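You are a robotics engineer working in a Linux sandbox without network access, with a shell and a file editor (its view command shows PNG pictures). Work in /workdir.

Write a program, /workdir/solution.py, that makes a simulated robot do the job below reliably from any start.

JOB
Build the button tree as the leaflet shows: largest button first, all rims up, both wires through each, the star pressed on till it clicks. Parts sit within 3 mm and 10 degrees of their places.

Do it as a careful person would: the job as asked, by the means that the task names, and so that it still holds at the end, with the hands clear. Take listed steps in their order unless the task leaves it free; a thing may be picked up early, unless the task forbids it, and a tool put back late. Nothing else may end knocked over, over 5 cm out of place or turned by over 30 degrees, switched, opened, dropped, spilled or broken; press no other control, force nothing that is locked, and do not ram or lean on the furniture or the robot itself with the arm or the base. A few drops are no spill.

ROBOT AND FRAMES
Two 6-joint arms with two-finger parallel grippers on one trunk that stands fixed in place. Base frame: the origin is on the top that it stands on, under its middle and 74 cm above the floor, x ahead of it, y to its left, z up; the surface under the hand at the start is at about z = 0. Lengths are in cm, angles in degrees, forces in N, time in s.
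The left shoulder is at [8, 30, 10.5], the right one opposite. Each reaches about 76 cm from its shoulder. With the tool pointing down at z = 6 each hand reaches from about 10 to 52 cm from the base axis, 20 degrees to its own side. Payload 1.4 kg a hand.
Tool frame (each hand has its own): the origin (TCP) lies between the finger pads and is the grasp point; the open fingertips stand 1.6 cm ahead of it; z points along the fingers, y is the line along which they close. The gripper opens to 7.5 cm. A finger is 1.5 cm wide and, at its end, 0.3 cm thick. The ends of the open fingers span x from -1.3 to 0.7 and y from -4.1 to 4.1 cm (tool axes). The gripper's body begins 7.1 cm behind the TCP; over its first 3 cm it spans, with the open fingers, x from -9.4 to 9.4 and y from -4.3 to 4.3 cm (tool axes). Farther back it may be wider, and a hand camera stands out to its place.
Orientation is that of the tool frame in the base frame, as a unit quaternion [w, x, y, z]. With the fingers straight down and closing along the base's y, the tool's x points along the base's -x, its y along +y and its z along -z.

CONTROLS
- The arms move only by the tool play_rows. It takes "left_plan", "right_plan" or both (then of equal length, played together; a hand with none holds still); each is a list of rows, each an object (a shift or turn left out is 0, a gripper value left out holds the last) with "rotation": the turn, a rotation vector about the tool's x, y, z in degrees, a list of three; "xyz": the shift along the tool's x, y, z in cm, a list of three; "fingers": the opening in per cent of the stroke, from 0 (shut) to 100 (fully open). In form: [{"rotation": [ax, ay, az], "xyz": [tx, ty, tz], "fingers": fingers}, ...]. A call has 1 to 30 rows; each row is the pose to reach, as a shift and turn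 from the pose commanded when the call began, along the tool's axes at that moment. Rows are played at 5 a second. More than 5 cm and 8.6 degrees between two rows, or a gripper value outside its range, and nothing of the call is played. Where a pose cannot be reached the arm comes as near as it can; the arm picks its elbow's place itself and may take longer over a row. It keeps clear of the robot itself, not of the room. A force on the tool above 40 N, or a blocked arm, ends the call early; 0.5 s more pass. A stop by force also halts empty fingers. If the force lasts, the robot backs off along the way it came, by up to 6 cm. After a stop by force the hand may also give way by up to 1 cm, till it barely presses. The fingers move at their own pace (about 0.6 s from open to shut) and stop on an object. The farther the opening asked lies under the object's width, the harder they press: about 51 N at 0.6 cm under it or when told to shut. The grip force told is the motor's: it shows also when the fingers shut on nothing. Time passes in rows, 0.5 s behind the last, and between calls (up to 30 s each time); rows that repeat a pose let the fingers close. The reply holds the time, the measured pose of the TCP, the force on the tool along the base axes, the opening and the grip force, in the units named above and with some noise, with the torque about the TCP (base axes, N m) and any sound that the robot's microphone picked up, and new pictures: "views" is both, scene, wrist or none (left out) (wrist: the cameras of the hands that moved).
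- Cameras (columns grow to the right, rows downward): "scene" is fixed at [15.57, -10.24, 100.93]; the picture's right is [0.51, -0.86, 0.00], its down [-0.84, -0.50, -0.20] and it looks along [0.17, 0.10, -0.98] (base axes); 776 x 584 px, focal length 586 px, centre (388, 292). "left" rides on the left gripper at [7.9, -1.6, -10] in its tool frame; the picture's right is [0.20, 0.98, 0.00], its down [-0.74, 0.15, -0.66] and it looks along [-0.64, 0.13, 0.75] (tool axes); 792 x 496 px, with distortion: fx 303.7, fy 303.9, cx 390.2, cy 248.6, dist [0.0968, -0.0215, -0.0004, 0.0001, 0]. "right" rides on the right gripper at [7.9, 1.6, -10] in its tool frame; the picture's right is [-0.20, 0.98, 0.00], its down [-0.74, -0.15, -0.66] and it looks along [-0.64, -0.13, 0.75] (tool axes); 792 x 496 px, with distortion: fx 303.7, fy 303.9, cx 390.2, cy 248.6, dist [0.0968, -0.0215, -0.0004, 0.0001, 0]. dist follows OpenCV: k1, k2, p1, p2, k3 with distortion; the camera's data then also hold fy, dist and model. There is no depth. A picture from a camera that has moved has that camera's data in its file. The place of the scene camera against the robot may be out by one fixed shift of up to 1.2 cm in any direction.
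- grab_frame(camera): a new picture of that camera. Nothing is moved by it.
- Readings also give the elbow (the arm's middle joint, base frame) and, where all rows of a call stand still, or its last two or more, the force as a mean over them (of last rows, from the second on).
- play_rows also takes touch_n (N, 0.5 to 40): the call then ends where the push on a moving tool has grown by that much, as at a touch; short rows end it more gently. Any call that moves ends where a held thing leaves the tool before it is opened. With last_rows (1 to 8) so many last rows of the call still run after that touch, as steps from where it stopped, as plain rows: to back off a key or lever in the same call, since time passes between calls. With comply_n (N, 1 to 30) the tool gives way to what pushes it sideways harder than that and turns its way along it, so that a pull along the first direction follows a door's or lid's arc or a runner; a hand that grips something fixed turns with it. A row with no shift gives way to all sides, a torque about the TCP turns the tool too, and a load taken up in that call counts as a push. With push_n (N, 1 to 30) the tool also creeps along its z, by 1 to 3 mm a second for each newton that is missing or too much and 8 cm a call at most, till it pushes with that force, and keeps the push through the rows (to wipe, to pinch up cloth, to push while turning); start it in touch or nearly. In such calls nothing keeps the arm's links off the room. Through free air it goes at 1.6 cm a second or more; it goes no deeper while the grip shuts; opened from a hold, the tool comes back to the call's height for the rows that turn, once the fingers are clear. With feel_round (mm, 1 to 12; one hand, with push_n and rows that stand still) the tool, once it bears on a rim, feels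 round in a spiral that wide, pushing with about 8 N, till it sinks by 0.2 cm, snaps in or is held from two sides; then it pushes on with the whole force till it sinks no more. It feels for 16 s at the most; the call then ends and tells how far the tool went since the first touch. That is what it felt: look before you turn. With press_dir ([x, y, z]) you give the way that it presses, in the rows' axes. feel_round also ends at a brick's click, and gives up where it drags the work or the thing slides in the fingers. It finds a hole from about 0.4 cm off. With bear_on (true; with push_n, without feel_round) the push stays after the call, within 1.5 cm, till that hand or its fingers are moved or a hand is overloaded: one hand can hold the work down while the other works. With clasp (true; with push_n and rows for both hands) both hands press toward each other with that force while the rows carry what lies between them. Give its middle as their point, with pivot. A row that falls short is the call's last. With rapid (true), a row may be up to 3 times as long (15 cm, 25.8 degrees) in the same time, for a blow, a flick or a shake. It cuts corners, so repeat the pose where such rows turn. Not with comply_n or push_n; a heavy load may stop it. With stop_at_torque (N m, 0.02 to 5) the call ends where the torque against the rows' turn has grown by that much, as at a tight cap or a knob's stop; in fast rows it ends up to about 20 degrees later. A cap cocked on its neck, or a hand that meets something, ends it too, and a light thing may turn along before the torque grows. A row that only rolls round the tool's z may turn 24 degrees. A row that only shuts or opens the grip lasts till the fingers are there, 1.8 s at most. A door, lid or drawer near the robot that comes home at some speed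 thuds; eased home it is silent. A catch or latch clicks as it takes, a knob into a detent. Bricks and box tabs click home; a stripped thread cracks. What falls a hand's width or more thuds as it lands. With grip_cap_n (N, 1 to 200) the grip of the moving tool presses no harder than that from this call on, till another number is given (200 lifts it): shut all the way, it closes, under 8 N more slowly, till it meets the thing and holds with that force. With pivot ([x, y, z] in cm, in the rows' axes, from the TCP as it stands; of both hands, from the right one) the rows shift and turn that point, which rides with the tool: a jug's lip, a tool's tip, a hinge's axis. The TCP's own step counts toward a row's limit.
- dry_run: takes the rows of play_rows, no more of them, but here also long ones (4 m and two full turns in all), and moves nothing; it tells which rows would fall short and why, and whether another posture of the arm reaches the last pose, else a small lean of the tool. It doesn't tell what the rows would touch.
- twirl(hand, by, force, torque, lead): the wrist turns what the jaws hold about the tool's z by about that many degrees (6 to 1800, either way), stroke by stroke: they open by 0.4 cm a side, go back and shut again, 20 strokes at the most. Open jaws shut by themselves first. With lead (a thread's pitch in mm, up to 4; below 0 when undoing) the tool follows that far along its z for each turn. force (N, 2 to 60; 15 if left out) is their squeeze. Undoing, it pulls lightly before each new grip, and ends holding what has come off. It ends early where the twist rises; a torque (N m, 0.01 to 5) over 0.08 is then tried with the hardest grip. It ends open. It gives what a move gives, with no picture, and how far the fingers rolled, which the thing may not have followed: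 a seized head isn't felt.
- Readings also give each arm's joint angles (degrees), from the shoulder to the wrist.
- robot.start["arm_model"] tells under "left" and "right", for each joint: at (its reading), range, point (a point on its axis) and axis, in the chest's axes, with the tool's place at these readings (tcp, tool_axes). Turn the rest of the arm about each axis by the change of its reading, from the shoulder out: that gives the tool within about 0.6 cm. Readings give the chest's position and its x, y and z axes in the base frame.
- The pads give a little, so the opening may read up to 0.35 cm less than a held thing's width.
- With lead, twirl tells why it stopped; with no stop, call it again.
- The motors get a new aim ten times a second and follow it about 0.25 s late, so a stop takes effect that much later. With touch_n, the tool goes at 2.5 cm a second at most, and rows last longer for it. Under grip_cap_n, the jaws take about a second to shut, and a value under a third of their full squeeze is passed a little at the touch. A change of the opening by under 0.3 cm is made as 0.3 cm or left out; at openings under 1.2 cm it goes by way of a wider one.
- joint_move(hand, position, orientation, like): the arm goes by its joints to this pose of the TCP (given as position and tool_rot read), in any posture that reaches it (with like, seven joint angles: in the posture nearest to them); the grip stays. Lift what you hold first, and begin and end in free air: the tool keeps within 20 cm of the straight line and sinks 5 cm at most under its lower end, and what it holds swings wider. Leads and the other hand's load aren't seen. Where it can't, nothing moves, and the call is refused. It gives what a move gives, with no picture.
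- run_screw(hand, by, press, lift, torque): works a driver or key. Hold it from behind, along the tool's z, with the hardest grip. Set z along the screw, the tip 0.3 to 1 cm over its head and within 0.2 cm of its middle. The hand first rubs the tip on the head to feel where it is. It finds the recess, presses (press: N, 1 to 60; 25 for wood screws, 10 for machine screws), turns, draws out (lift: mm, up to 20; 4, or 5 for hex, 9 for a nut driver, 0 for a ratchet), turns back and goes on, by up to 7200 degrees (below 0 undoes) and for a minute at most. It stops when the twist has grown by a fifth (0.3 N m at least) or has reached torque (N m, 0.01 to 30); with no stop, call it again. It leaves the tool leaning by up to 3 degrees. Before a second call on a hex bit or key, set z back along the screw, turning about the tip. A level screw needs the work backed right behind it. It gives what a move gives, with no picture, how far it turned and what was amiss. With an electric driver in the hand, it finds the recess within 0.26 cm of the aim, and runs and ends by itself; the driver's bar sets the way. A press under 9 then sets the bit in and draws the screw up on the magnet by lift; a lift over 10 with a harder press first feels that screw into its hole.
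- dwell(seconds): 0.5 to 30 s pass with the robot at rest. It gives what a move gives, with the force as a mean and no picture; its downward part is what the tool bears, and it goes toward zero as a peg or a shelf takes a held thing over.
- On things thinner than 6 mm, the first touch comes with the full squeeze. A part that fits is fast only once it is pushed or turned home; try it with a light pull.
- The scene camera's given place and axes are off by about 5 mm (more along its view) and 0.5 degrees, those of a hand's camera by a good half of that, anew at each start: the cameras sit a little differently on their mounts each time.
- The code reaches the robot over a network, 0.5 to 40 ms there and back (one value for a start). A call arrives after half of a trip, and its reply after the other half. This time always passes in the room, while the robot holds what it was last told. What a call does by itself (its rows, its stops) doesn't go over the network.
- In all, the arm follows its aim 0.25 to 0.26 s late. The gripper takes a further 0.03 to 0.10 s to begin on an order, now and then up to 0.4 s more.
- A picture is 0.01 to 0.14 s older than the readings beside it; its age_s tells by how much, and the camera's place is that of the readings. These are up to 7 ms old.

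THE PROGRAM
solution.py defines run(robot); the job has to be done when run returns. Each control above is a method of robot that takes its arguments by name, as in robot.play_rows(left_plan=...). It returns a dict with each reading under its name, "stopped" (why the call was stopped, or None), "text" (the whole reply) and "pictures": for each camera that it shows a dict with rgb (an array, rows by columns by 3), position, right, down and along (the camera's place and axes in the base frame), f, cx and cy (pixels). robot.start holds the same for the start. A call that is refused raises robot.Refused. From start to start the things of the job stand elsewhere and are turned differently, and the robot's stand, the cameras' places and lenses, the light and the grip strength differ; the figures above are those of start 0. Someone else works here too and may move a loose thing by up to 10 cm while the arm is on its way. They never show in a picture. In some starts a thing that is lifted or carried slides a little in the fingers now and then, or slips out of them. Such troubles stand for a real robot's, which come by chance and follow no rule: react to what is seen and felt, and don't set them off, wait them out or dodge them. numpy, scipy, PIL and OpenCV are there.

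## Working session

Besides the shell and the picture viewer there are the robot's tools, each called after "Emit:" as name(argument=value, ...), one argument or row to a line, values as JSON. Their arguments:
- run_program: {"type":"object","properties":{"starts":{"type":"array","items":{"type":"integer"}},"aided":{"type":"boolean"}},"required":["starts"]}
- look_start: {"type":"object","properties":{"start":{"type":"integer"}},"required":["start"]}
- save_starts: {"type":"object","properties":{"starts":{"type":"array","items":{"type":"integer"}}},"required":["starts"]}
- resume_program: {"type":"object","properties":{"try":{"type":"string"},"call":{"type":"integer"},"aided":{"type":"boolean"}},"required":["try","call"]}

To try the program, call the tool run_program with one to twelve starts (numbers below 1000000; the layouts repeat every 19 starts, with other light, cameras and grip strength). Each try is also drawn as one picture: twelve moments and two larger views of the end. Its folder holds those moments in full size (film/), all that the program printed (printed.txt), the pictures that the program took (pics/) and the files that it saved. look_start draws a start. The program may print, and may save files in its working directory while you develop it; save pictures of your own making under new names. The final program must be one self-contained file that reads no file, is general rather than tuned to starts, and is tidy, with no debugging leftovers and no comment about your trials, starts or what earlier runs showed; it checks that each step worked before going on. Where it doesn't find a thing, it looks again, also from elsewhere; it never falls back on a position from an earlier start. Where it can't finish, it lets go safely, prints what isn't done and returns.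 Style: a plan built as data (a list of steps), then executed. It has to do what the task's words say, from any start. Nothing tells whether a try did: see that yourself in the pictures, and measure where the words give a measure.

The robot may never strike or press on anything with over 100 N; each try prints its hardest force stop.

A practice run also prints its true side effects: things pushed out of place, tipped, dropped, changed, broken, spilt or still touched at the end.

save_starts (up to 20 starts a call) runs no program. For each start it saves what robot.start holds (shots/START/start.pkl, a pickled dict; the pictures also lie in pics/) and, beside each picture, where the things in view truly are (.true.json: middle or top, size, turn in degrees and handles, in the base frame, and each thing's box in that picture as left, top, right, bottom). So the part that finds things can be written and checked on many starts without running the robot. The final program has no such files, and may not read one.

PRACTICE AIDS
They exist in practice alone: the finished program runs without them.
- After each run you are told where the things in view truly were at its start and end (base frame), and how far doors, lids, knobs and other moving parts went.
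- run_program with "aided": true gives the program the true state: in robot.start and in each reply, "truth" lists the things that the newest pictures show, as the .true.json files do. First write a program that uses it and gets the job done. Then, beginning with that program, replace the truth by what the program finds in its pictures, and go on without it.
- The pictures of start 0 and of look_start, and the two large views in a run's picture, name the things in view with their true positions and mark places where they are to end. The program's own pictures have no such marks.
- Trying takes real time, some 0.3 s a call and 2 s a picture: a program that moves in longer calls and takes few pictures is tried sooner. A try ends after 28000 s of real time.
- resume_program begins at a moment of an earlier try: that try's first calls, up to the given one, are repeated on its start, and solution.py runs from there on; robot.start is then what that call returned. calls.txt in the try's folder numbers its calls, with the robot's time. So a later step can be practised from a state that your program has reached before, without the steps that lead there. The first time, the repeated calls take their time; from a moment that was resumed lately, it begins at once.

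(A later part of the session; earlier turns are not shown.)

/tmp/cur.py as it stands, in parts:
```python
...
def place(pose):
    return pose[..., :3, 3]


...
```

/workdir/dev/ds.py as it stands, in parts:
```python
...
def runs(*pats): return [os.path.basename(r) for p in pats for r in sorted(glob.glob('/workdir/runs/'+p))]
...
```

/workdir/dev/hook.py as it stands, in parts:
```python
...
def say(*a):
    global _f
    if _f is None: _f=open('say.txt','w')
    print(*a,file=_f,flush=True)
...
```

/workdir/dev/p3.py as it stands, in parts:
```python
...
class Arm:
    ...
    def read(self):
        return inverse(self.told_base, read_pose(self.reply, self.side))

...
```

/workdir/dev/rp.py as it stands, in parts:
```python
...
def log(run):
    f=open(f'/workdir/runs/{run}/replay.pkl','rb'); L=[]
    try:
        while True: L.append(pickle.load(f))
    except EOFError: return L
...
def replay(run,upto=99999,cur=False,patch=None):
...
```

Emit:
run_program(
  starts=[220,217,206,207],
  aided=true,
)

```text
start 220: the program ran to its end; ended at 552 s after 302 calls; force stops 0; side effects: none; picture: runs/025_start220/film.png
truly, at the start (base frame, cm): tree stand middle [32.6, 10.9, 6.4], turned 144.0 degrees; coat button middle [20.3, -12.8, 0.4], turned 160.0 degrees; coat button middle [17.0, 36.5, 0.4], turned -67.0 degrees; coat button middle [9.3, -3.4, 0.4], turned -59.0 degrees; coat button middle [16.1, 17.3, 0.4], turned -28.0 degrees; coat button middle [22.8, -2.6, 0.4], turned -76.0 degrees; coat button middle [35.1, -5.6, 0.4], turned -17.0 degrees; tree star middle [3.0, -16.1, 0.9], turned -178.0 degrees; stock box middle [56.5, -32.5, 4.1], turned -90.0 degrees; stock box middle [56.5, 39.5, 4.1], turned -90.0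 degrees; leaflet middle [51.8, 2.8, 13.3], turned -91.0 degrees; stock box middle [56.5, -52.5, 4.1], turned -90.0 degrees
truly, at the end (base frame, cm): tree stand middle [32.6, 10.9, 6.4], turned 144.0 degrees; coat button middle [32.6, 10.9, 6.6], turned 144.0 degrees; coat button middle [39.8, 10.1, 1.0], turned 158.0 degrees; coat button middle [17.0, 36.5, 0.4], turned -67.0 degrees; coat button middle [9.3, -3.4, 0.4], turned -59.0 degrees; coat button middle [16.1, 17.3, 0.4], turned -28.0 degrees; coat button middle [22.8, -2.6, 0.4], turned -76.0 degrees; tree star middle [3.0, -16.1, 0.9], turned -178.0 degrees; stock box middle [56.5, 39.5, 4.1], turned -90.0 degrees; stock box middle [56.5, -32.5, 4.1], turned -90.0 degrees; stock box middle [56.5, -52.5, 4.1], turned -90.0 degrees; leaflet middle [51.8, 2.8, 13.3], turned -91.0 degrees; gable panel middle [35.4, 75.4, 4.4], turned -90.0 degrees
thread the 5.8 cm button: dropped
thread the 5.8 cm button: dropped
thread the 5.3 cm button: the left arm was stopped: stopped in row 9 (left hand): the held thing left the tool; the commanded pose is now the measured one
thread the 5.3 cm button: dropped
thread the 5.3 cm button: dropped
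thread the 5.3 cm button: the 5.3 cm button lies where no hand can take it
thread the 5.3 cm button: the 5.3 cm button lies where no hand can take it
thread the 5.3 cm button: the 5.3 cm button lies where no hand can take it
thread the 5.3 cm button: the 5.3 cm button lies where no hand can take it
thread the 5.3 cm button: the 5.3 cm button lies where no hand can take it
thread the 5.3 cm button: the 5.3 cm button lies where no hand can take it
thread the 5.3 cm button: the 5.3 cm button lies where no hand can take it
Not done: thread the 5.3 cm button; thread the 4.8 cm button; thread the 4.3 cm button; thread the 3.8 cm button; thread the 3.2 cm button; thread the 2.6 cm button; press the star on; move the hands clear

start 217: the program ran to its end; ended at 963 s after 753 calls; force stops 0; side effects: none; picture: runs/025_start217/film.png
truly, at the start (base frame, cm): tree stand middle [42.8, -16.9, 6.4], turned 50.0 degrees; coat button middle [33.6, -33.6, 0.4], turned -152.0 degrees; coat button middle [34.9, 8.5, 0.4], turned 36.0 degrees; coat button middle [35.6, 24.5, 0.4], turned 103.0 degrees; coat button middle [22.0, -22.0, 0.4], turned 122.0 degrees; coat button middle [8.9, 4.4, 0.4], turned -28.0 degrees; coat button middle [30.0, -7.7, 0.4], turned -63.0 degrees; coat button middle [45.0, -5.5, 0.4], turned 10.0 degrees; tree star middle [12.9, -22.5, 0.9], turned -86.0 degrees; stock box middle [66.5, 29.5, 4.1], turned -90.0 degrees; stock box middle [66.5, -42.5, 4.1], turned -90.0 degrees; leaflet middle [64.2, -6.5, 13.3], turned -83.0 degrees; gable panel middle [45.4, 65.4, 4.4], turned -90.0 degrees; stock box middle [66.5, -62.5, 4.1], turned -90.0 degrees
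truly, at the end (base frame, cm): tree stand middle [42.8, -16.9, 6.4], turned 50.0 degrees; coat button middle [42.9, -16.9, 6.6], turned -128.0 degrees; coat button middle [42.8, -16.9, 7.4], turned 51.0 degrees; coat button middle [42.8, -16.9, 8.2], turned 52.0 degrees; coat button middle [42.8, -16.9, 9.0], turned 51.0 degrees; coat button middle [42.8, -16.9, 9.8], turned -130.0 degrees; coat button middle [42.8, -16.9, 10.6], turned -128.0 degrees; coat button middle [42.8, -16.8, 11.4], turned 51.0 degrees; tree star middle [42.8, -16.9, 14.1], turned 48.0 degrees; stock box middle [66.5, 29.5, 4.1], turned -90.0 degrees; stock box middle [66.5, -42.5, 4.1], turned -90.0 degrees
thread the 5.3 cm button: dropped
thread the 5.3 cm button: dropped
thread the 4.8 cm button: dropped
thread the 2.6 cm button: dropped
thread the 2.6 cm button: dropped
thread the 2.6 cm button: the 2.6 cm button lies where no hand can take it
thread the 2.6 cm button: the 2.6 cm button lies where no hand can take it
press the star on: dropped
The button tree is built.

start 206: the program ran to its end; ended at 302 s after 247 calls; force stops 0; side effects: none; picture: runs/025_start206/film.png
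truly, at the start (base frame, cm): tree stand middle [40.8, 4.6, 6.4], turned -179.0 degrees; coat button middle [37.2, -30.2, 0.4], turned 64.0 degrees; coat button middle [21.3, 1.4, 0.4], turned 149.0 degrees; coat button middle [42.6, 23.9, 0.4], turned 44.0 degrees; coat button middle [21.6, -12.5, 0.4], turned -130.0 degrees; coat button middle [14.7, 14.6, 0.4], turned -113.0 degrees; coat button middle [30.7, -12.0, 0.4], turned 134.0 degrees; coat button middle [28.4, 3.8, 0.4], turned -65.0 degrees; tree star middle [28.8, -28.1, 0.9], turned -162.0 degrees; stock box middle [61.5, 34.5, 4.1], turned -90.0 degrees; stock box middle [61.5, -37.5, 4.1], turned -90.0 degrees; leaflet middle [59.2, -3.8, 13.3], turned -86.0 degrees; stock box middle [61.5, -57.5, 4.1], turned -90.0 degrees; gable panel middle [40.4, 70.4, 4.4], turned -90.0 degrees
truly, at the end (base frame, cm): tree stand middle [40.8, 4.6, 6.4], turned -179.0 degrees; coat button middle [40.8, 4.6, 6.6], turned -178.0 degrees; coat button middle [40.8, 4.7, 7.4], turned -177.0 degrees; coat button middle [45.4, 10.9, 0.4], turned -100.0 degrees; coat button middle [21.6, -12.5, 0.4], turned -130.0 degrees; coat button middle [14.7, 14.6, 0.4], turned -113.0 degrees; coat button middle [30.7, -12.0, 0.4], turned 134.0 degrees; coat button middle [28.4, 3.8, 0.4], turned -65.0 degrees; tree star middle [28.8, -28.1, 0.9], turned -162.0 degrees; stock box middle [61.5, 34.5, 4.1], turned -90.0 degrees; cottage roof middle [19.0, 69.5, 4.5], turned -90.0 degrees; stock box middle [61.5, -37.5, 4.1], turned -90.0 degrees; gable panel middle [40.4, 70.4, 4.4], turned -90.0 degrees; stitched fir middle [31.9, 73.5, 4.0], turned -90.0 degrees
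thread the 4.8 cm button: dropped
thread the 4.8 cm button: the 4.8 cm button lies where no hand can take it
thread the 4.8 cm button: the 4.8 cm button lies where no hand can take it
thread the 4.8 cm button: the 4.8 cm button lies where no hand can take it
thread the 4.8 cm button: the 4.8 cm button lies where no hand can take it
thread the 4.8 cm button: the 4.8 cm button lies where no hand can take it
thread the 4.8 cm button: the 4.8 cm button lies where no hand can take it
thread the 4.8 cm button: the 4.8 cm button lies where no hand can take it
thread the 4.8 cm button: the 4.8 cm button lies where no hand can take it
thread the 4.8 cm button: the 4.8 cm button lies where no hand can take it
Not done: thread the 4.8 cm button; thread the 4.3 cm button; thread the 3.8 cm button; thread the 3.2 cm button; thread the 2.6 cm button; press the star on; move the hands clear

start 207: the program ran to its end; ended at 322 s after 169 calls; force stops 0; side effects: none; picture: runs/025_start207/film.png
truly, at the start (base frame, cm): tree stand middle [35.5, 4.4, 6.4], turned 97.0 degrees; coat button middle [26.1, -15.5, 0.4], turned 125.0 degrees; coat button middle [21.9, 14.6, 0.4], turned -40.0 degrees; coat button middle [38.2, 30.7, 0.4], turned 146.0 degrees; coat button middle [23.6, 0.1, 0.4], turned -139.0 degrees; coat button middle [28.2, 25.0, 0.4], turned -83.0 degrees; coat button middle [35.3, -13.1, 0.4], turned -114.0 degrees; coat button middle [35.3, 22.3, 0.4], turned -138.0 degrees; tree star middle [13.0, -10.4, 0.9], turned 65.0 degrees; stock box middle [61.5, -27.5, 4.1], turned -90.0 degrees; leaflet middle [57.7, 12.3, 13.3], turned -88.0 degrees; stock box middle [61.5, 44.5, 4.1], turned -90.0 degrees; stock box middle [61.5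, -47.5, 4.1], turned -90.0 degrees
truly, at the end (base frame, cm): tree stand middle [35.5, 4.4, 6.4], turned 97.0 degrees; coat button middle [35.5, 4.4, 6.6], turned 97.0 degrees; coat button middle [49.2, -18.5, 0.4], turned -15.0 degrees; coat button middle [38.2, 30.7, 0.4], turned 146.0 degrees; coat button middle [23.6, 0.1, 0.4], turned -139.0 degrees; coat button middle [28.2, 25.0, 0.4], turned -83.0 degrees; coat button middle [35.3, -13.1, 0.4], turned -114.0 degrees; coat button middle [35.3, 22.3, 0.4], turned -138.0 degrees; tree star middle [13.0, -10.4, 0.9], turned 65.0 degrees; stock box middle [61.6, -27.5, 4.1], turned -90.0 degrees; stock box middle [61.5, -47.5, 4.1], turned -90.0 degrees; stock box middle [61.5, 44.5, 4.1], turned -90.0 degrees; leaflet middle [57.7, 12.3, 13.3], turned -88.0 degrees
thread the 5.8 cm button: dropped
thread the 5.8 cm button: dropped
thread the 5.3 cm button: dropped
thread the 5.3 cm button: dropped
thread the 5.3 cm button: the 5.3 cm button lies where no hand can take it
thread the 5.3 cm button: the 5.3 cm button lies where no hand can take it
thread the 5.3 cm button: the 5.3 cm button lies where no hand can take it
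thread the 5.3 cm button: the 5.3 cm button lies where no hand can take it
thread the 5.3 cm button: the 5.3 cm button lies where no hand can take it
thread the 5.3 cm button: the 5.3 cm button lies where no hand can take it
thread the 5.3 cm button: the 5.3 cm button lies where no hand can take it
thread the 5.3 cm button: the 5.3 cm button lies where no hand can take it
Not done: thread the 5.3 cm button; thread the 4.8 cm button; thread the 4.3 cm button; thread the 3.8 cm button; thread the 3.2 cm button; thread the 2.6 cm button; press the star on; move the hands clear
```

```bash
cd /workdir/runs; for s in 220 206 207 217; do echo == $s; grep -E "DROP|backdrop" 025_start$s/say.txt | cut -c1-230; done; tail -25 025_start220/say.txt | cut -c1-200
```

```text
== 220
[101s #0-47 cpu29.0] survey backdrop [41.75  4.    0.  ] -2 46.0
DROP 5.8 cm button from [32.71 10.45 16.86] stand 0.4 to [([25.8, 3.0, 0.4], 180, 'stand 10.4')]
DROP 5.8 cm button from [47.84  2.31 25.88] stand 17.4 to [([34.5, 2.8, 0.4], 0, 'stand 8.3')]
DROP 5.3 cm button from [38.2  18.12 16.37] stand 8.6 to [([38.0, 18.1, 0.4], 0, 'stand 8.5')]
DROP 5.3 cm button from [40.09 10.24 20.82] stand 7.3 to [([39.8, 10.1, 1.0], 14, 'stand 7.0')]
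== 206
[46s #0-22 cpu11.9] survey backdrop [48.75 -4.    0.  ] 5 50.5
DROP 4.8 cm button from [42.    9.99 19.26] stand 5.0 to [([45.4, 10.9, 0.4], 180, 'stand 7.2')]
== 207
[45s #0-22 cpu12.4] survey backdrop [47.5 12.   0. ] 4 50.75
DROP 5.8 cm button from [36.85 -8.25  9.04] stand 12.6 to [([36.5, -8.0, 0.4], 0, 'stand 12.4')]
DROP 5.8 cm button from [35.67  4.6  17.05] stand 0.4 to [([35.5, 4.4, 6.6], 0, 'stand 0.3')]
DROP 5.3 cm button from [35.21 12.33 17.88] stand 7.7 to [([33.5, 12.8, 0.4], 180, 'stand 8.5')]
DROP 5.3 cm button from [28.33 -6.4  26.88] stand 13.0 to [([48.5, -25.5, 0.4], 0, 'stand 32.4')]
== 217
[46s #0-22 cpu12.2] survey backdrop [54.25 -8.    0.  ] 8 56.25
DROP 5.3 cm button from [39.17  2.1   9.68] stand 19.5 to [([38.9, 1.3, 0.4], 0, 'stand 18.8')]
DROP 5.3 cm button from [ 35.1  -15.4   18.07] stand 8.0 to [([34.8, -15.1, 0.4], 0, 'stand 8.3')]
DROP 4.8 cm button from [ 38.13 -26.93  20.02] stand 11.1 to [([37.7, -26.7, 0.4], 0, 'stand 11.1')]
DROP 2.6 cm button from [ 37.25 -29.44  21.72] stand 13.8 to [([40.0, -29.1, 0.4], 0, 'stand 12.6')]
DROP 2.6 cm button from [ 47.6  -20.8   17.71] stand 5.3 to [([8.6, -47.0, 1.3], 90, 'stand 45.5')]
DROP star from [ 21.82 -20.96  13.  ] stand 21.5 to [([20.2, -26.1, 0.9], 103, 'stand 24.5')]
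[446s #265] take TROUBLE the 5.3 cm button lies where no hand can take it
[446s #265] fetch TROUBLE the 5.3 cm button lies where no hand can take it
[446s #265-265 cpu0.0] recover 
[446s #265-265 cpu0.6] pin_stand stand: e[ 0.22 -0.03] z-0.00 yaw e-0 n12
[474s #278] hover TROUBLE the 5.3 cm button lies where no hand can take it
[474s #278] take TROUBLE the 5.3 cm button lies where no hand can take it
[474s #278] fetch TROUBLE the 5.3 cm button lies where no hand can take it
[474s #278-278 cpu0.0] recover 
[474s #278-278 cpu0.6] pin_stand stand: e[ 0.21 -0.04] z-0.00 yaw e-0 n12
[503s #288] hover TROUBLE the 5.3 cm button lies where no hand can take it
[503s #288] take TROUBLE the 5.3 cm button lies where no hand can take it
[503s #288] fetch TROUBLE the 5.3 cm button lies where no hand can take it
[503s #288-288 cpu0.0] recover 
[523s #294-294 cpu0.6] pin_stand stand: e[ 0.2  -0.04] z-0.00 yaw e-0 n12
[523s #294] hover TROUBLE the 5.3 cm button lies where no hand can take it
[523s #294] take TROUBLE the 5.3 cm button lies where no hand can take it
[523s #294] fetch TROUBLE the 5.3 cm button lies where no hand can take it
[523s #294-294 cpu0.0] recover 
[544s #301-301 cpu0.7] pin_stand stand: e[ 0.2  -0.05] z-0.00 yaw e-0 n12
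[544s #301] hover TROUBLE the 5.3 cm button lies where no hand can take it
[544s #301] take TROUBLE the 5.3 cm button lies where no hand can take it
[544s #301] fetch TROUBLE the 5.3 cm button lies where no hand can take it
[544s #301-301 cpu0.0] recover 
[552s #301-302 cpu0.1] give_up 
end t 551.6 calls 302 cpu 109.842082352
```

View /workdir/runs/025_start206/film.png

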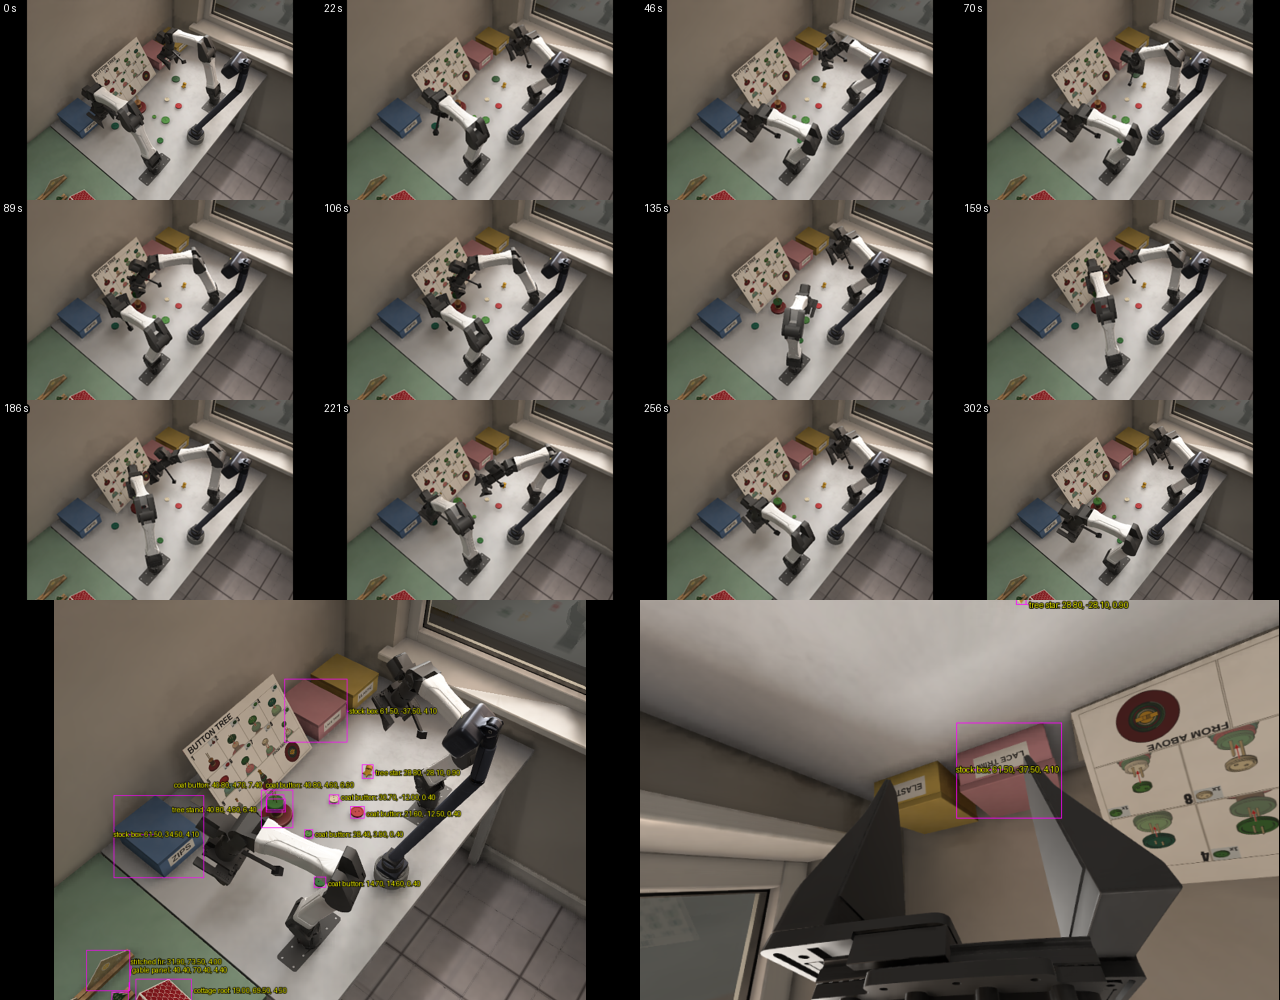

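```bash
cd /workdir/dev; cat ds.py; cat t9.py; cat fake.py; cat sub.py
```

```text
# snapshots with the present code: from ds import *
from dv import *
from rp import log
import rp,glob,os
class Stub:
    def __init__(s,L): s.L=L; s.start=L[0][2]; s.n=0
    def grab_frame(s,camera):
        while s.L[s.n][0]!='grab_frame' or s.L[s.n][1]['camera']!=camera: s.n+=1
        s.n+=1; return s.L[s.n-1][2]
def key(p): return round(2*p.radius,1) if isinstance(p,Button) else 'tree '+p.name
def shots(L,*tags): return [n for n,e in enumerate(L) if 'state' in e[2] and tuple(e[2]['state']['tag'][:len(tags)])==tags]
def step(b,n):
    b.robot.n=n; S=b.robot.L[n][2]['state']
    for a in b.arms: a.reply=S['arms'][a.side]['reply']; a.aim=S['arms'][a.side]['aim']
def restore(L,n):
    b=Builder(Stub(L)); S=L[n][2]['state']; step(b,n); b.backdrop=Backdrop(*S['backdrop']) if 'backdrop' in S else Backdrop(shift(X*(S['depth']+3.5)),S['depth']+5.5); b.stand.pose=S['stand']; P={key(p):p for p in b.loose}
    for k,p in P.items():
        if k in S['loose']: p.pose,p.distance=S['loose'][k]; p.fallen,p.lost_at,_=S.get('more',{}).get(k,(False,None,0))
        else:
            b.loose.remove(p)
            b.stand.stack(p)
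    for a in b.arms:
        A=S['arms'][a.side]; a.set_errors(A['errors']); a.mount,a.hold,a.load=A['mount'],A['hold'],P.get(A['load'])
    return b
def truth(L,n,p):
    t=L[n][2]['truths'].get(key(p)); return t and (np.array(t['centre']),t['yaw'],t['tilt'])
def runs(*pats): return [os.path.basename(r) for p in pats for r in sorted(glob.glob('/workdir/runs/'+p))]
M=types.SimpleNamespace(apply=apply,edges=edges)
def show(*a,**k): return rp.draw(M,*a,**k)
# can a part that has fallen anywhere be taken?
from t7 import *
import collections
def do(job):
    s,i=job; rng=np.random.default_rng(s*100+i); b=bench(s); k=rng.choice([7,7,7,7,0,1,2,3,4,5,6])
    for p in list(b.loose[:k]): b.loose.remove(p); b.stand.stack(p)
    p=b.loose[0]; near=i%2==0; st=b.stand.centre
    while True:
        if near: a=rng.uniform(0,7); xy=st+np.array([np.cos(a),np.sin(a),0])*(5+p.radius*(.8 if k==7 else 1)+rng.exponential(1))
        else: xy=np.array([rng.uniform(4,52),rng.uniform(-42,42),0])
        if min(off_body(xy)+off_posts(xy+Z*.3,b.posts([p])))>p.radius*.79 and b.backdrop.room(xy[None])[0]>p.radius*.7-.5: break
    p.pose=turn(Z,rng.uniform(0,360))@(p.rests[0] if k==7 else np.eye(4)); p.pose=shift((xy-p.centre)*[1,1,0])@p.pose; x=''; t0=time.time()
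    try:
        for _ in range(3):
            g=b.way_to_move(p,None); x+='GS'[g.hold is None]+('!' if b.give>0 else '')
            if g.hold is not None: break
            p.pose=p.shoved(g.shove)
    except Trouble: x+='FAIL'
    return near,k==7,x,s,k,xy[:2].round(),(xy-st)[:2].round(),time.time()-t0
if __name__=='__main__':
    import multiprocessing as mp
    R=mp.Pool(2).map(do,[(s,i) for s in range(19) for i in range(int(sys.argv[1]))],1)
    for key in product((1,0),(1,0)): print('near,star',key,dict(collections.Counter(r[2] for r in R if r[:2]==key)))
    print('max t',max(r[-1] for r in R))
    for r in R:
        if 'FAIL' in r[2]: print(*r[3:7],end=' | ')
# kinematic stand-in for the robot, to catch coding errors before a real run
import pickle,sys,os,importlib.util,numpy as np
from lay import layout
def load(f='/workdir/solution.py'):
    sp=importlib.util.spec_from_file_location('sol',f); m=importlib.util.module_from_spec(sp); sp.loader.exec_module(m); return m
class Fake:
    Refused=RuntimeError
    def __init__(s,m,n):
        s.m=m; s.start=pickle.load(open(f'/workdir/shots/{n}/start.pkl','rb')); s.start['truth']=list(layout(n).values()); s.o=dict(s.start); s.T={h:m.read_pose(s.o,h) for h in m.BASES}; s.rows=0
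    def play_rows(s,**k):
        m=s.m
        for h in m.BASES:
            if h+'_plan' in k:
                T0=s.T[h]; prev=np.eye(4); assert len(k[h+'_plan'])<=30
                for r in k[h+'_plan']:
                    S=m.shift(r['xyz'])@m.turn(np.array(r['rotation'])); d=m.inv(prev)@S; prev=S; s.rows+=1
                    assert m.length(m.place(d))<5 and m.length(m.rotvec(d))<8.6
                    if 'fingers' in r: s.o[h+'_width']=r['fingers']*.075
                T=s.T[h]=T0@S; s.o=dict(s.o); s.o[h+'_position']=T[:3,3]; s.o[h+'_tool_rot']=np.roll(m.Rotation.from_matrix(T[:3,:3]).as_quat(),1); s.o['t']=s.rows/5
        return s.o
    def grab_frame(s,camera): return s.start
if __name__=='__main__':
    m=load(); os.chdir('/tmp')
    for n in sys.argv[1:]: m.run(Fake(m,int(n)))
    print(open('say.txt').read())
def sub(f,a,b,n=1):
    f='/workdir/dev/'+f; s=open(f).read(); assert s.count(a)>=1,(f,a); assert n==0 or s.count(a)==n,(f,a,s.count(a)); open(f,'w').write(s.replace(a,b))
```

```bash
cd /workdir/runs; ls; grep -h "left the tool" */say.txt | grep -v -E "fetch|take |hand_over|put_aside" | cut -c1-110 | head -30; grep -n -B3 -A12 "dropped" 025_start207/say.txt | tail -42 | cut -c1-220
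```

```text
002_start19
003_start0
004_start0
004_start9
005_start0
006_start0
007_start1
008_start0
009_start0
010_start0
011_start0
011_start1
011_start10
011_start11
011_start2
011_start3
011_start4
011_start5
011_start6
011_start7
011_start8
011_start9
012_start0
012_start1
012_start2
013_start0
013_start10
013_start3
013_start6
014_start0
014_start1
014_start10
014_start12
014_start3
014_start6
015_start3
016_start0
016_start1
016_start11
016_start3
017_start10
017_start2
017_start4
017_start8
018_start10
018_start11
018_start2
018_start5
019_start10
019_start11
019_start12
019_start13
019_start14
019_start2
019_start4
019_start5
019_start6
019_start7
019_start8
019_start9
020_start0
020_start1
021_start11
021_start12
021_start13
021_start2
021_start3
021_start4
022_start11
022_start21
022_start30
022_start49
022_start68
023_start114
023_start115
023_start118
023_start121
023_start125
023_start126
023_start129
023_start130
023_start131
023_start132
024_start200
024_start201
024_start202
024_start203
024_start204
024_start205
025_start206
025_start207
025_start217
025_start220
   ! ['stopped in row 4 (right hand): the held thing left the tool; the commanded pose is now the measured one
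STOP stopped in row 4 (right hand): the held thing left the tool; the commanded pose is now the measured one
[469s #431] approach TROUBLE the right arm was stopped: stopped in row 15 (right hand): the held thing left th
<run_path>.Trouble: the right arm was stopped: stopped in row 15 (right hand): the held thing left the tool; t
[127s #95] approach TROUBLE the left arm was stopped: stopped in row 14 (left hand): the held thing left the t
[254s #223] approach TROUBLE the left arm was stopped: stopped in row 17 (left hand): the held thing left the 
[441s #344] approach TROUBLE the left arm was stopped: stopped in row 7 (left hand): the held thing left the t
[749s #494] approach TROUBLE the right arm was stopped: stopped in row 7 (right hand): the held thing left the
[1131s #849] approach TROUBLE the right arm was stopped: stopped in row 8 (right hand): the held thing left th
[132s #102] approach TROUBLE the right arm was stopped: stopped in row 18 (right hand): the held thing left th
[532s #532] approach TROUBLE the left arm was stopped: stopped in row 13 (left hand): the held thing left the 
[339s #267] approach TROUBLE the right arm was stopped: stopped in row 6 (right hand): the held thing left the
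[205s #171] approach TROUBLE the left arm was stopped: stopped in row 16 (left hand): the held thing left the 
[244s #191] approach TROUBLE the left arm was stopped: stopped in row 22 (left hand): the held thing left the 
[440s #404] approach TROUBLE the left arm was stopped: stopped in row 8 (left hand): the held thing left the t
[332s #202] approach TROUBLE the left arm was stopped: stopped in row 9 (left hand): the held thing left the t
30:[116s #65] approach TROUBLE dropped
31-[144s #79-79 cpu0.3] is_seated True z 6.25 [0.84 0.92 0.79 0.92 0.9  0.94 0.84 0.94] truth (array([35.5,  4.4,  6.6]), 97.0, 0)
32-[144s #65-79 cpu1.4] recover 
33-[144s #79-79 cpu0.2] pin_stand stand: e[ 0.08 -0.02] z-0.00 yaw e0 n4
34-[147s #81-81 cpu0.2] pin_stand stand: e[ 0.18 -0.09] z-0.00 yaw e0 n5
35-[150s #83-83 cpu0.3] pin_stand stand: e[ 0.22 -0.12] z-0.00 yaw e0 n6
36-[150s #79-83 cpu2.0] hover cost 0.9 left shove None
37-[155s #83-88 cpu0.1] close_in 5.3 cm button left w 7.1 at [25.81 19.08  1.77] tilt 25 q [-34. -15.  52.  35.  17. -42.] 5.3 cm button: e[ 0.48 -0.13] z-0.01 yaw e-1 F [-1.3  2.3  2.4]
38-[158s #90-90 cpu0.3] pin_stand stand: e[ 0.23 -0.11] z-0.00 yaw e0 n6
39-[158s #91-91 cpu0.0] feel_load True seen 0.90 hold [0.4  0.   1.81] w 5.14 tilt 0.6 5.3 cm button: e[ 0.38 -0.16] z4.17 yaw e1 truth (array([26. , 18.9,  4.6]), -40.0, 1)
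40-DROP 5.3 cm button from [35.21 12.33 17.88] stand 7.7 to [([33.5, 12.8, 0.4], 180, 'stand 8.5')]
41:[170s #97] approach TROUBLE dropped
42-[172s #98-98 cpu0.3] pin_stand stand: e[ 0.23 -0.1 ] z-0.00 yaw e0 n6
43-[172s #97-98 cpu0.3] recover 
44-[172s #98-98 cpu0.3] pin_stand stand: e[ 0.22 -0.09] z-0.00 yaw e0 n6
45-[183s #103-103 cpu0.4] pin_stand stand: e[ 0.26 -0.09] z-0.00 yaw e0 n8
46-[183s #98-103 cpu2.5] hover cost 1.3 left shove None
47-[189s #103-109 cpu0.1] close_in 5.3 cm button left w 7.1 at [33.83 12.89  1.77] tilt 25 q [-28.   8.  31.  34. -19.  46.] 5.3 cm button: e[ 0.32 -0.32] z-0.16 yaw e-1 F [ 0.6 -1.5  3.2]
48-[192s #111-111 cpu0.4] pin_stand stand: e[ 0.25 -0.09] z-0.00 yaw e0 n8
49-[192s #112-112 cpu0.0] feel_load True seen 0.81 hold [ 0.3  -0.    1.77] w 5.14 tilt 0.6 5.3 cm button: e[ 0.43 -0.23] z4.10 yaw e-0 truth (array([33.6, 12.6,  4.6]), -144.0, 179)
50-[192s #111-112 cpu0.1] inspect relief [[], [0.3, 0.2, 0.2]] above False
51-[192s #112-112 cpu0.9] meeting [  10.43    7.53    4.71    1.14 1200.     37.  ]
52-[200s #115-115 cpu0.0] feel_load True seen 0.80 hold [-0.02 -0.    1.07] w 5.14 tilt 85.4 5.3 cm button: e[ 0.51 -0.44] z24.92 yaw e1 truth (array([20.5, -3.7, 24.6]), -6.0, 87)
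53-[205s #112-118 cpu1.7] hand_over 
--
56-[205s #118-119 cpu0.1] inspect relief [[1.0], [0.3, 0.2, 0.2]] above False
57-[205s #119-119 cpu0.9] meeting [   7.79   14.11    3.53    1.56 1200.     36.  ]
58-DROP 5.3 cm button from [28.33 -6.4  26.88] stand 13.0 to [([48.5, -25.5, 0.4], 0, 'stand 32.4')]
59:[217s #124] hand_over TROUBLE dropped
60:[217s #124] fetch TROUBLE dropped
61-[218s #125-125 cpu0.4] pin_stand stand: e[ 0.24 -0.06] z-0.00 yaw e0 n8
62-[218s #124-125 cpu0.4] recover 
63-[218s #125-125 cpu0.4] pin_stand stand: e[ 0.24 -0.05] z-0.00 yaw e0 n8
64-[230s #130-130 cpu0.4] pin_stand stand: e[ 0.25 -0.04] z-0.00 yaw e0 n9
65-[237s #132-132 cpu0.4] pin_stand stand: e[ 0.21 -0.03] z-0.00 yaw e0 n9
66-[237s #125-132 cpu8.7] hover cost 14.5 right shove [-1.39  9.9   0.  ]
67-[247s #132-140 cpu0.1] close_in 5.3 cm button right w 1.46 at [ 48.61 -29.43   2.02] tilt 41 q [-2. 10. 38.  1. -6. 48.] 5.3 cm button: e[ 0.28 -0.01] z-0.22 yaw e-1 F [-0.1 -0.3  0.6]
68-[264s #154] hover TROUBLE the 5.3 cm button lies where no hand can take it
69-[264s #154] take TROUBLE the 5.3 cm button lies where no hand can take it
70-[264s #154] fetch TROUBLE the 5.3 cm button lies where no hand can take it
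71-[264s #154-154 cpu0.0] recover 
72-[264s #154-154 cpu0.4] pin_stand stand: e[ 0.21 -0.02] z-0.00 yaw e0 n9
```

```bash
cd /workdir/dev; cat > nd.py <<'E'
from ds import *
import sys
for r in runs(*sys.argv[1:]):
    f=f'/workdir/runs/{r}/say.txt'
    if not os.path.exists(f) or 'left the t' not in open(f).read() or not os.path.exists(f'/workdir/runs/{r}/replay.pkl'): continue
    L=log(r)
    for n,(name,k,o) in enumerate(L):
        if o.get('stopped') and 'left the tool' in o['stopped']:
            side='left' if 'left hand' in o['stopped'] else 'right'
            m=max(i for i in range(n) if 'state' in L[i][2]); S=L[m][2]['state']; key_=S['arms'][side]['load']
            g=max(i for i in range(n) if L[i][0]=='play_rows' and L[i][1].get(side+'_plan',[{}])[0].get('fingers')==0)
            later=[e[2]['truths'].get(key_) for e in L[n:n+25] if 'truths' in e[2]]
            st=place(S['stand'])
            print(r,key_,'t since grip %.1f'%(o['t']-L[g][2]['t']),'from',np.round(L[g][2][side+'_position']),'at',np.round(o[side+'_position']),'rows',len(k[side+'_plan']),o['stopped'][15:17],'stand',st[:2].round(),'->',later and (later[-1]['centre'],later[-1]['tilt']))
E
export OMP_NUM_THREADS=1; python3 nd.py '019*' '02*' 2>&1 | cut -c1-220; cat t7.py | head -30
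```

```text
Traceback (most recent call last):
  File "/workdir/dev/nd.py", line 14, in <module>
    print(r,key_,'t since grip %.1f'%(o['t']-L[g][2]['t']),'from',np.round(L[g][2][side+'_position']),'at',np.round(o[side+'_position']),'rows',len(k[side+'_plan']),o['stopped'][15:17],'stand',st[:2].round(),'->',later a
                                                                                                                                                                                                                            
TypeError: 'NoneType' object is not subscriptable
# planner feasibility on true layouts
from dv import *
import os
def bench(s):
    st=pickle.load(open(f'/workdir/shots/{s}/start.pkl','rb')); b=Builder(types.SimpleNamespace(start=st)); T=layout(s)
    t=T['tree stand']; b.stand.pose=shift([*t['centre'][:2],0])@turn(Z,t['yaw'])
    for p in b.loose:
        t=T.get(2*p.radius if isinstance(p,Button) else 'tree star')
        if t is None: continue
        p.pose=turn(Z,t['yaw'])@(p.rests[0] if isinstance(p,Star) else np.eye(4)); p.pose=shift((np.array(t['centre'])-p.centre)*[1,1,0])@p.pose
    O={k[0]:t for k,t in T.items() if isinstance(k,tuple)}; lf,bx=O['leaflet'],O['stock box']
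    b.backdrop=Backdrop(shift([*lf['centre'][:2],0])@turn(Z,lf['yaw']+90)@shift(-X*(lf['size'][1]/2+.5)),bx['centre'][0]-bx['size'][1]/2-.6)
    rng=np.random.default_rng(s+int(os.environ.get('SEED',0))*100)
    for a in b.arms: a.set_errors(rng.normal(size=9)*ARM_DOUBT*('SEED' in os.environ)); setq(a,a.rest)
    return b
def setq(a,q,w=7.5):
    q=q-a.offsets; T=forward(a.told_base,q); a.reply=dict(a.reply); a.reply[a.side+'_position']=place(T); a.reply[a.side+'_tool_rot']=np.roll(Rotation.from_matrix(T[:3,:3]).as_quat(),1); a.aim=q; a.reply[a.side+'_width']=w
def mv(b,a,q,w):
    o=b.other(a); q0=o.q; b.go(a,q,w); return '' if np.allclose(q0,o.q) else '#'
Arm.travel=lambda s,way,width=None: setq(s,way[-1],s.width if width is None else width)
Arm.grip=lambda s,w: setq(s,s.q,w)
def plan(b,p):
    x=''; a=None
    try:
        for _ in range(8):
            if a is None:
                g=b.way_to_move(p,None); a=g.arm; x+=f'{a.side[0]}{g.cost:.0f}'+f'g{b.give}'*(b.give>0)
                x+=mv(b,a,inverse(a.base,shift(Z*HOVER)@g.tool),g.width)
                if g.hold is None: x+='S%s'%g.shove[:2].round(); p.pose=p.shoved(g.shove); setq(a,a.rest); a=None; continue
                setq(a,a.q,p.span(g.hold)); a.load,a.hold,a.found=p,g.hold,p.pose
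```

```bash
cd /workdir/dev; sed -i "s/later and (later\[-1\]\['centre'\],later\[-1\]\['tilt'\])/later and later[-1] and (later[-1]['centre'],later[-1]['tilt'])/" nd.py; export OMP_NUM_THREADS=1; python3 nd.py '019*' '02*' 2>&1 | cut -c1-220
```

```text
019_start11 None t since grip 1.8 from [17. 38.  2.] at [17. 38.  6.] rows 6 6  stand [33. 11.] -> None
019_start8 5.3 t since grip 7.3 from [35.  9.  2.] at [ 27. -36.  22.] rows 18 18 stand [ 43. -17.] -> ([32.2, -33.8, 5.1], 4)
021_start12 tree star t since grip 7.7 from [15. -6.  2.] at [ 32. -10.  15.] rows 22 18 stand [18.  5.] -> ([26.6, 16.8, 5.7], 102)
023_start115 tree star t since grip 16.0 from [ 45. -19.  13.] at [39.  3. 21.] rows 14 13 stand [39.  2.] -> ([41.5, 17.2, 0.9], 103)
023_start115 tree star t since grip 7.9 from [42. 18.  2.] at [ 42. -13.  40.] rows 22 15 stand [39.  2.] -> ([45.5, 5.5, 0.9], 103)
023_start121 tree star t since grip 7.0 from [ 29. -22.   2.] at [ 32. -17.  13.] rows 22 16 stand [26.  6.] -> ([39.3, -19.0, 14.0], 59)
023_start125 4.3 t since grip 7.4 from [ 8. -1.  2.] at [16.  3. 11.] rows 22 6  stand [33. 11.] -> ([12.1, 0.0, 4.5], 0)
023_start126 4.8 t since grip 10.5 from [36. 38.  3.] at [17.  6. 20.] rows 17 16 stand [18.  5.] -> ([17.8, 13.0, 0.4], 0)
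023_start126 None t since grip 1.7 from [14. -8.  3.] at [14. -8.  7.] rows 6 6  stand [18.  5.] -> None
023_start129 4.3 t since grip 8.1 from [ 18. -12.   2.] at [33. 30. 25.] rows 22 22 stand [17.  7.] -> ([16.7, 6.9, 15.1], 1)
023_start131 2.6 t since grip 8.5 from [35. 23.  2.] at [33. 12. 20.] rows 14 8  stand [36.  4.] -> ([36.0, 14.3, 4.5], 0)
024_start201 5.3 t since grip 7.7 from [38.  1.  2.] at [ 37. -10.  25.] rows 21 19 stand [27.  5.] -> ([38.4, -3.1, 26.0], 87)
025_start220 5.3 t since grip 13.7 from [ 18. -15.   3.] at [34. 18. 20.] rows 13 9  stand [33. 11.] -> ([38.0, 18.1, 0.4], 0)
```

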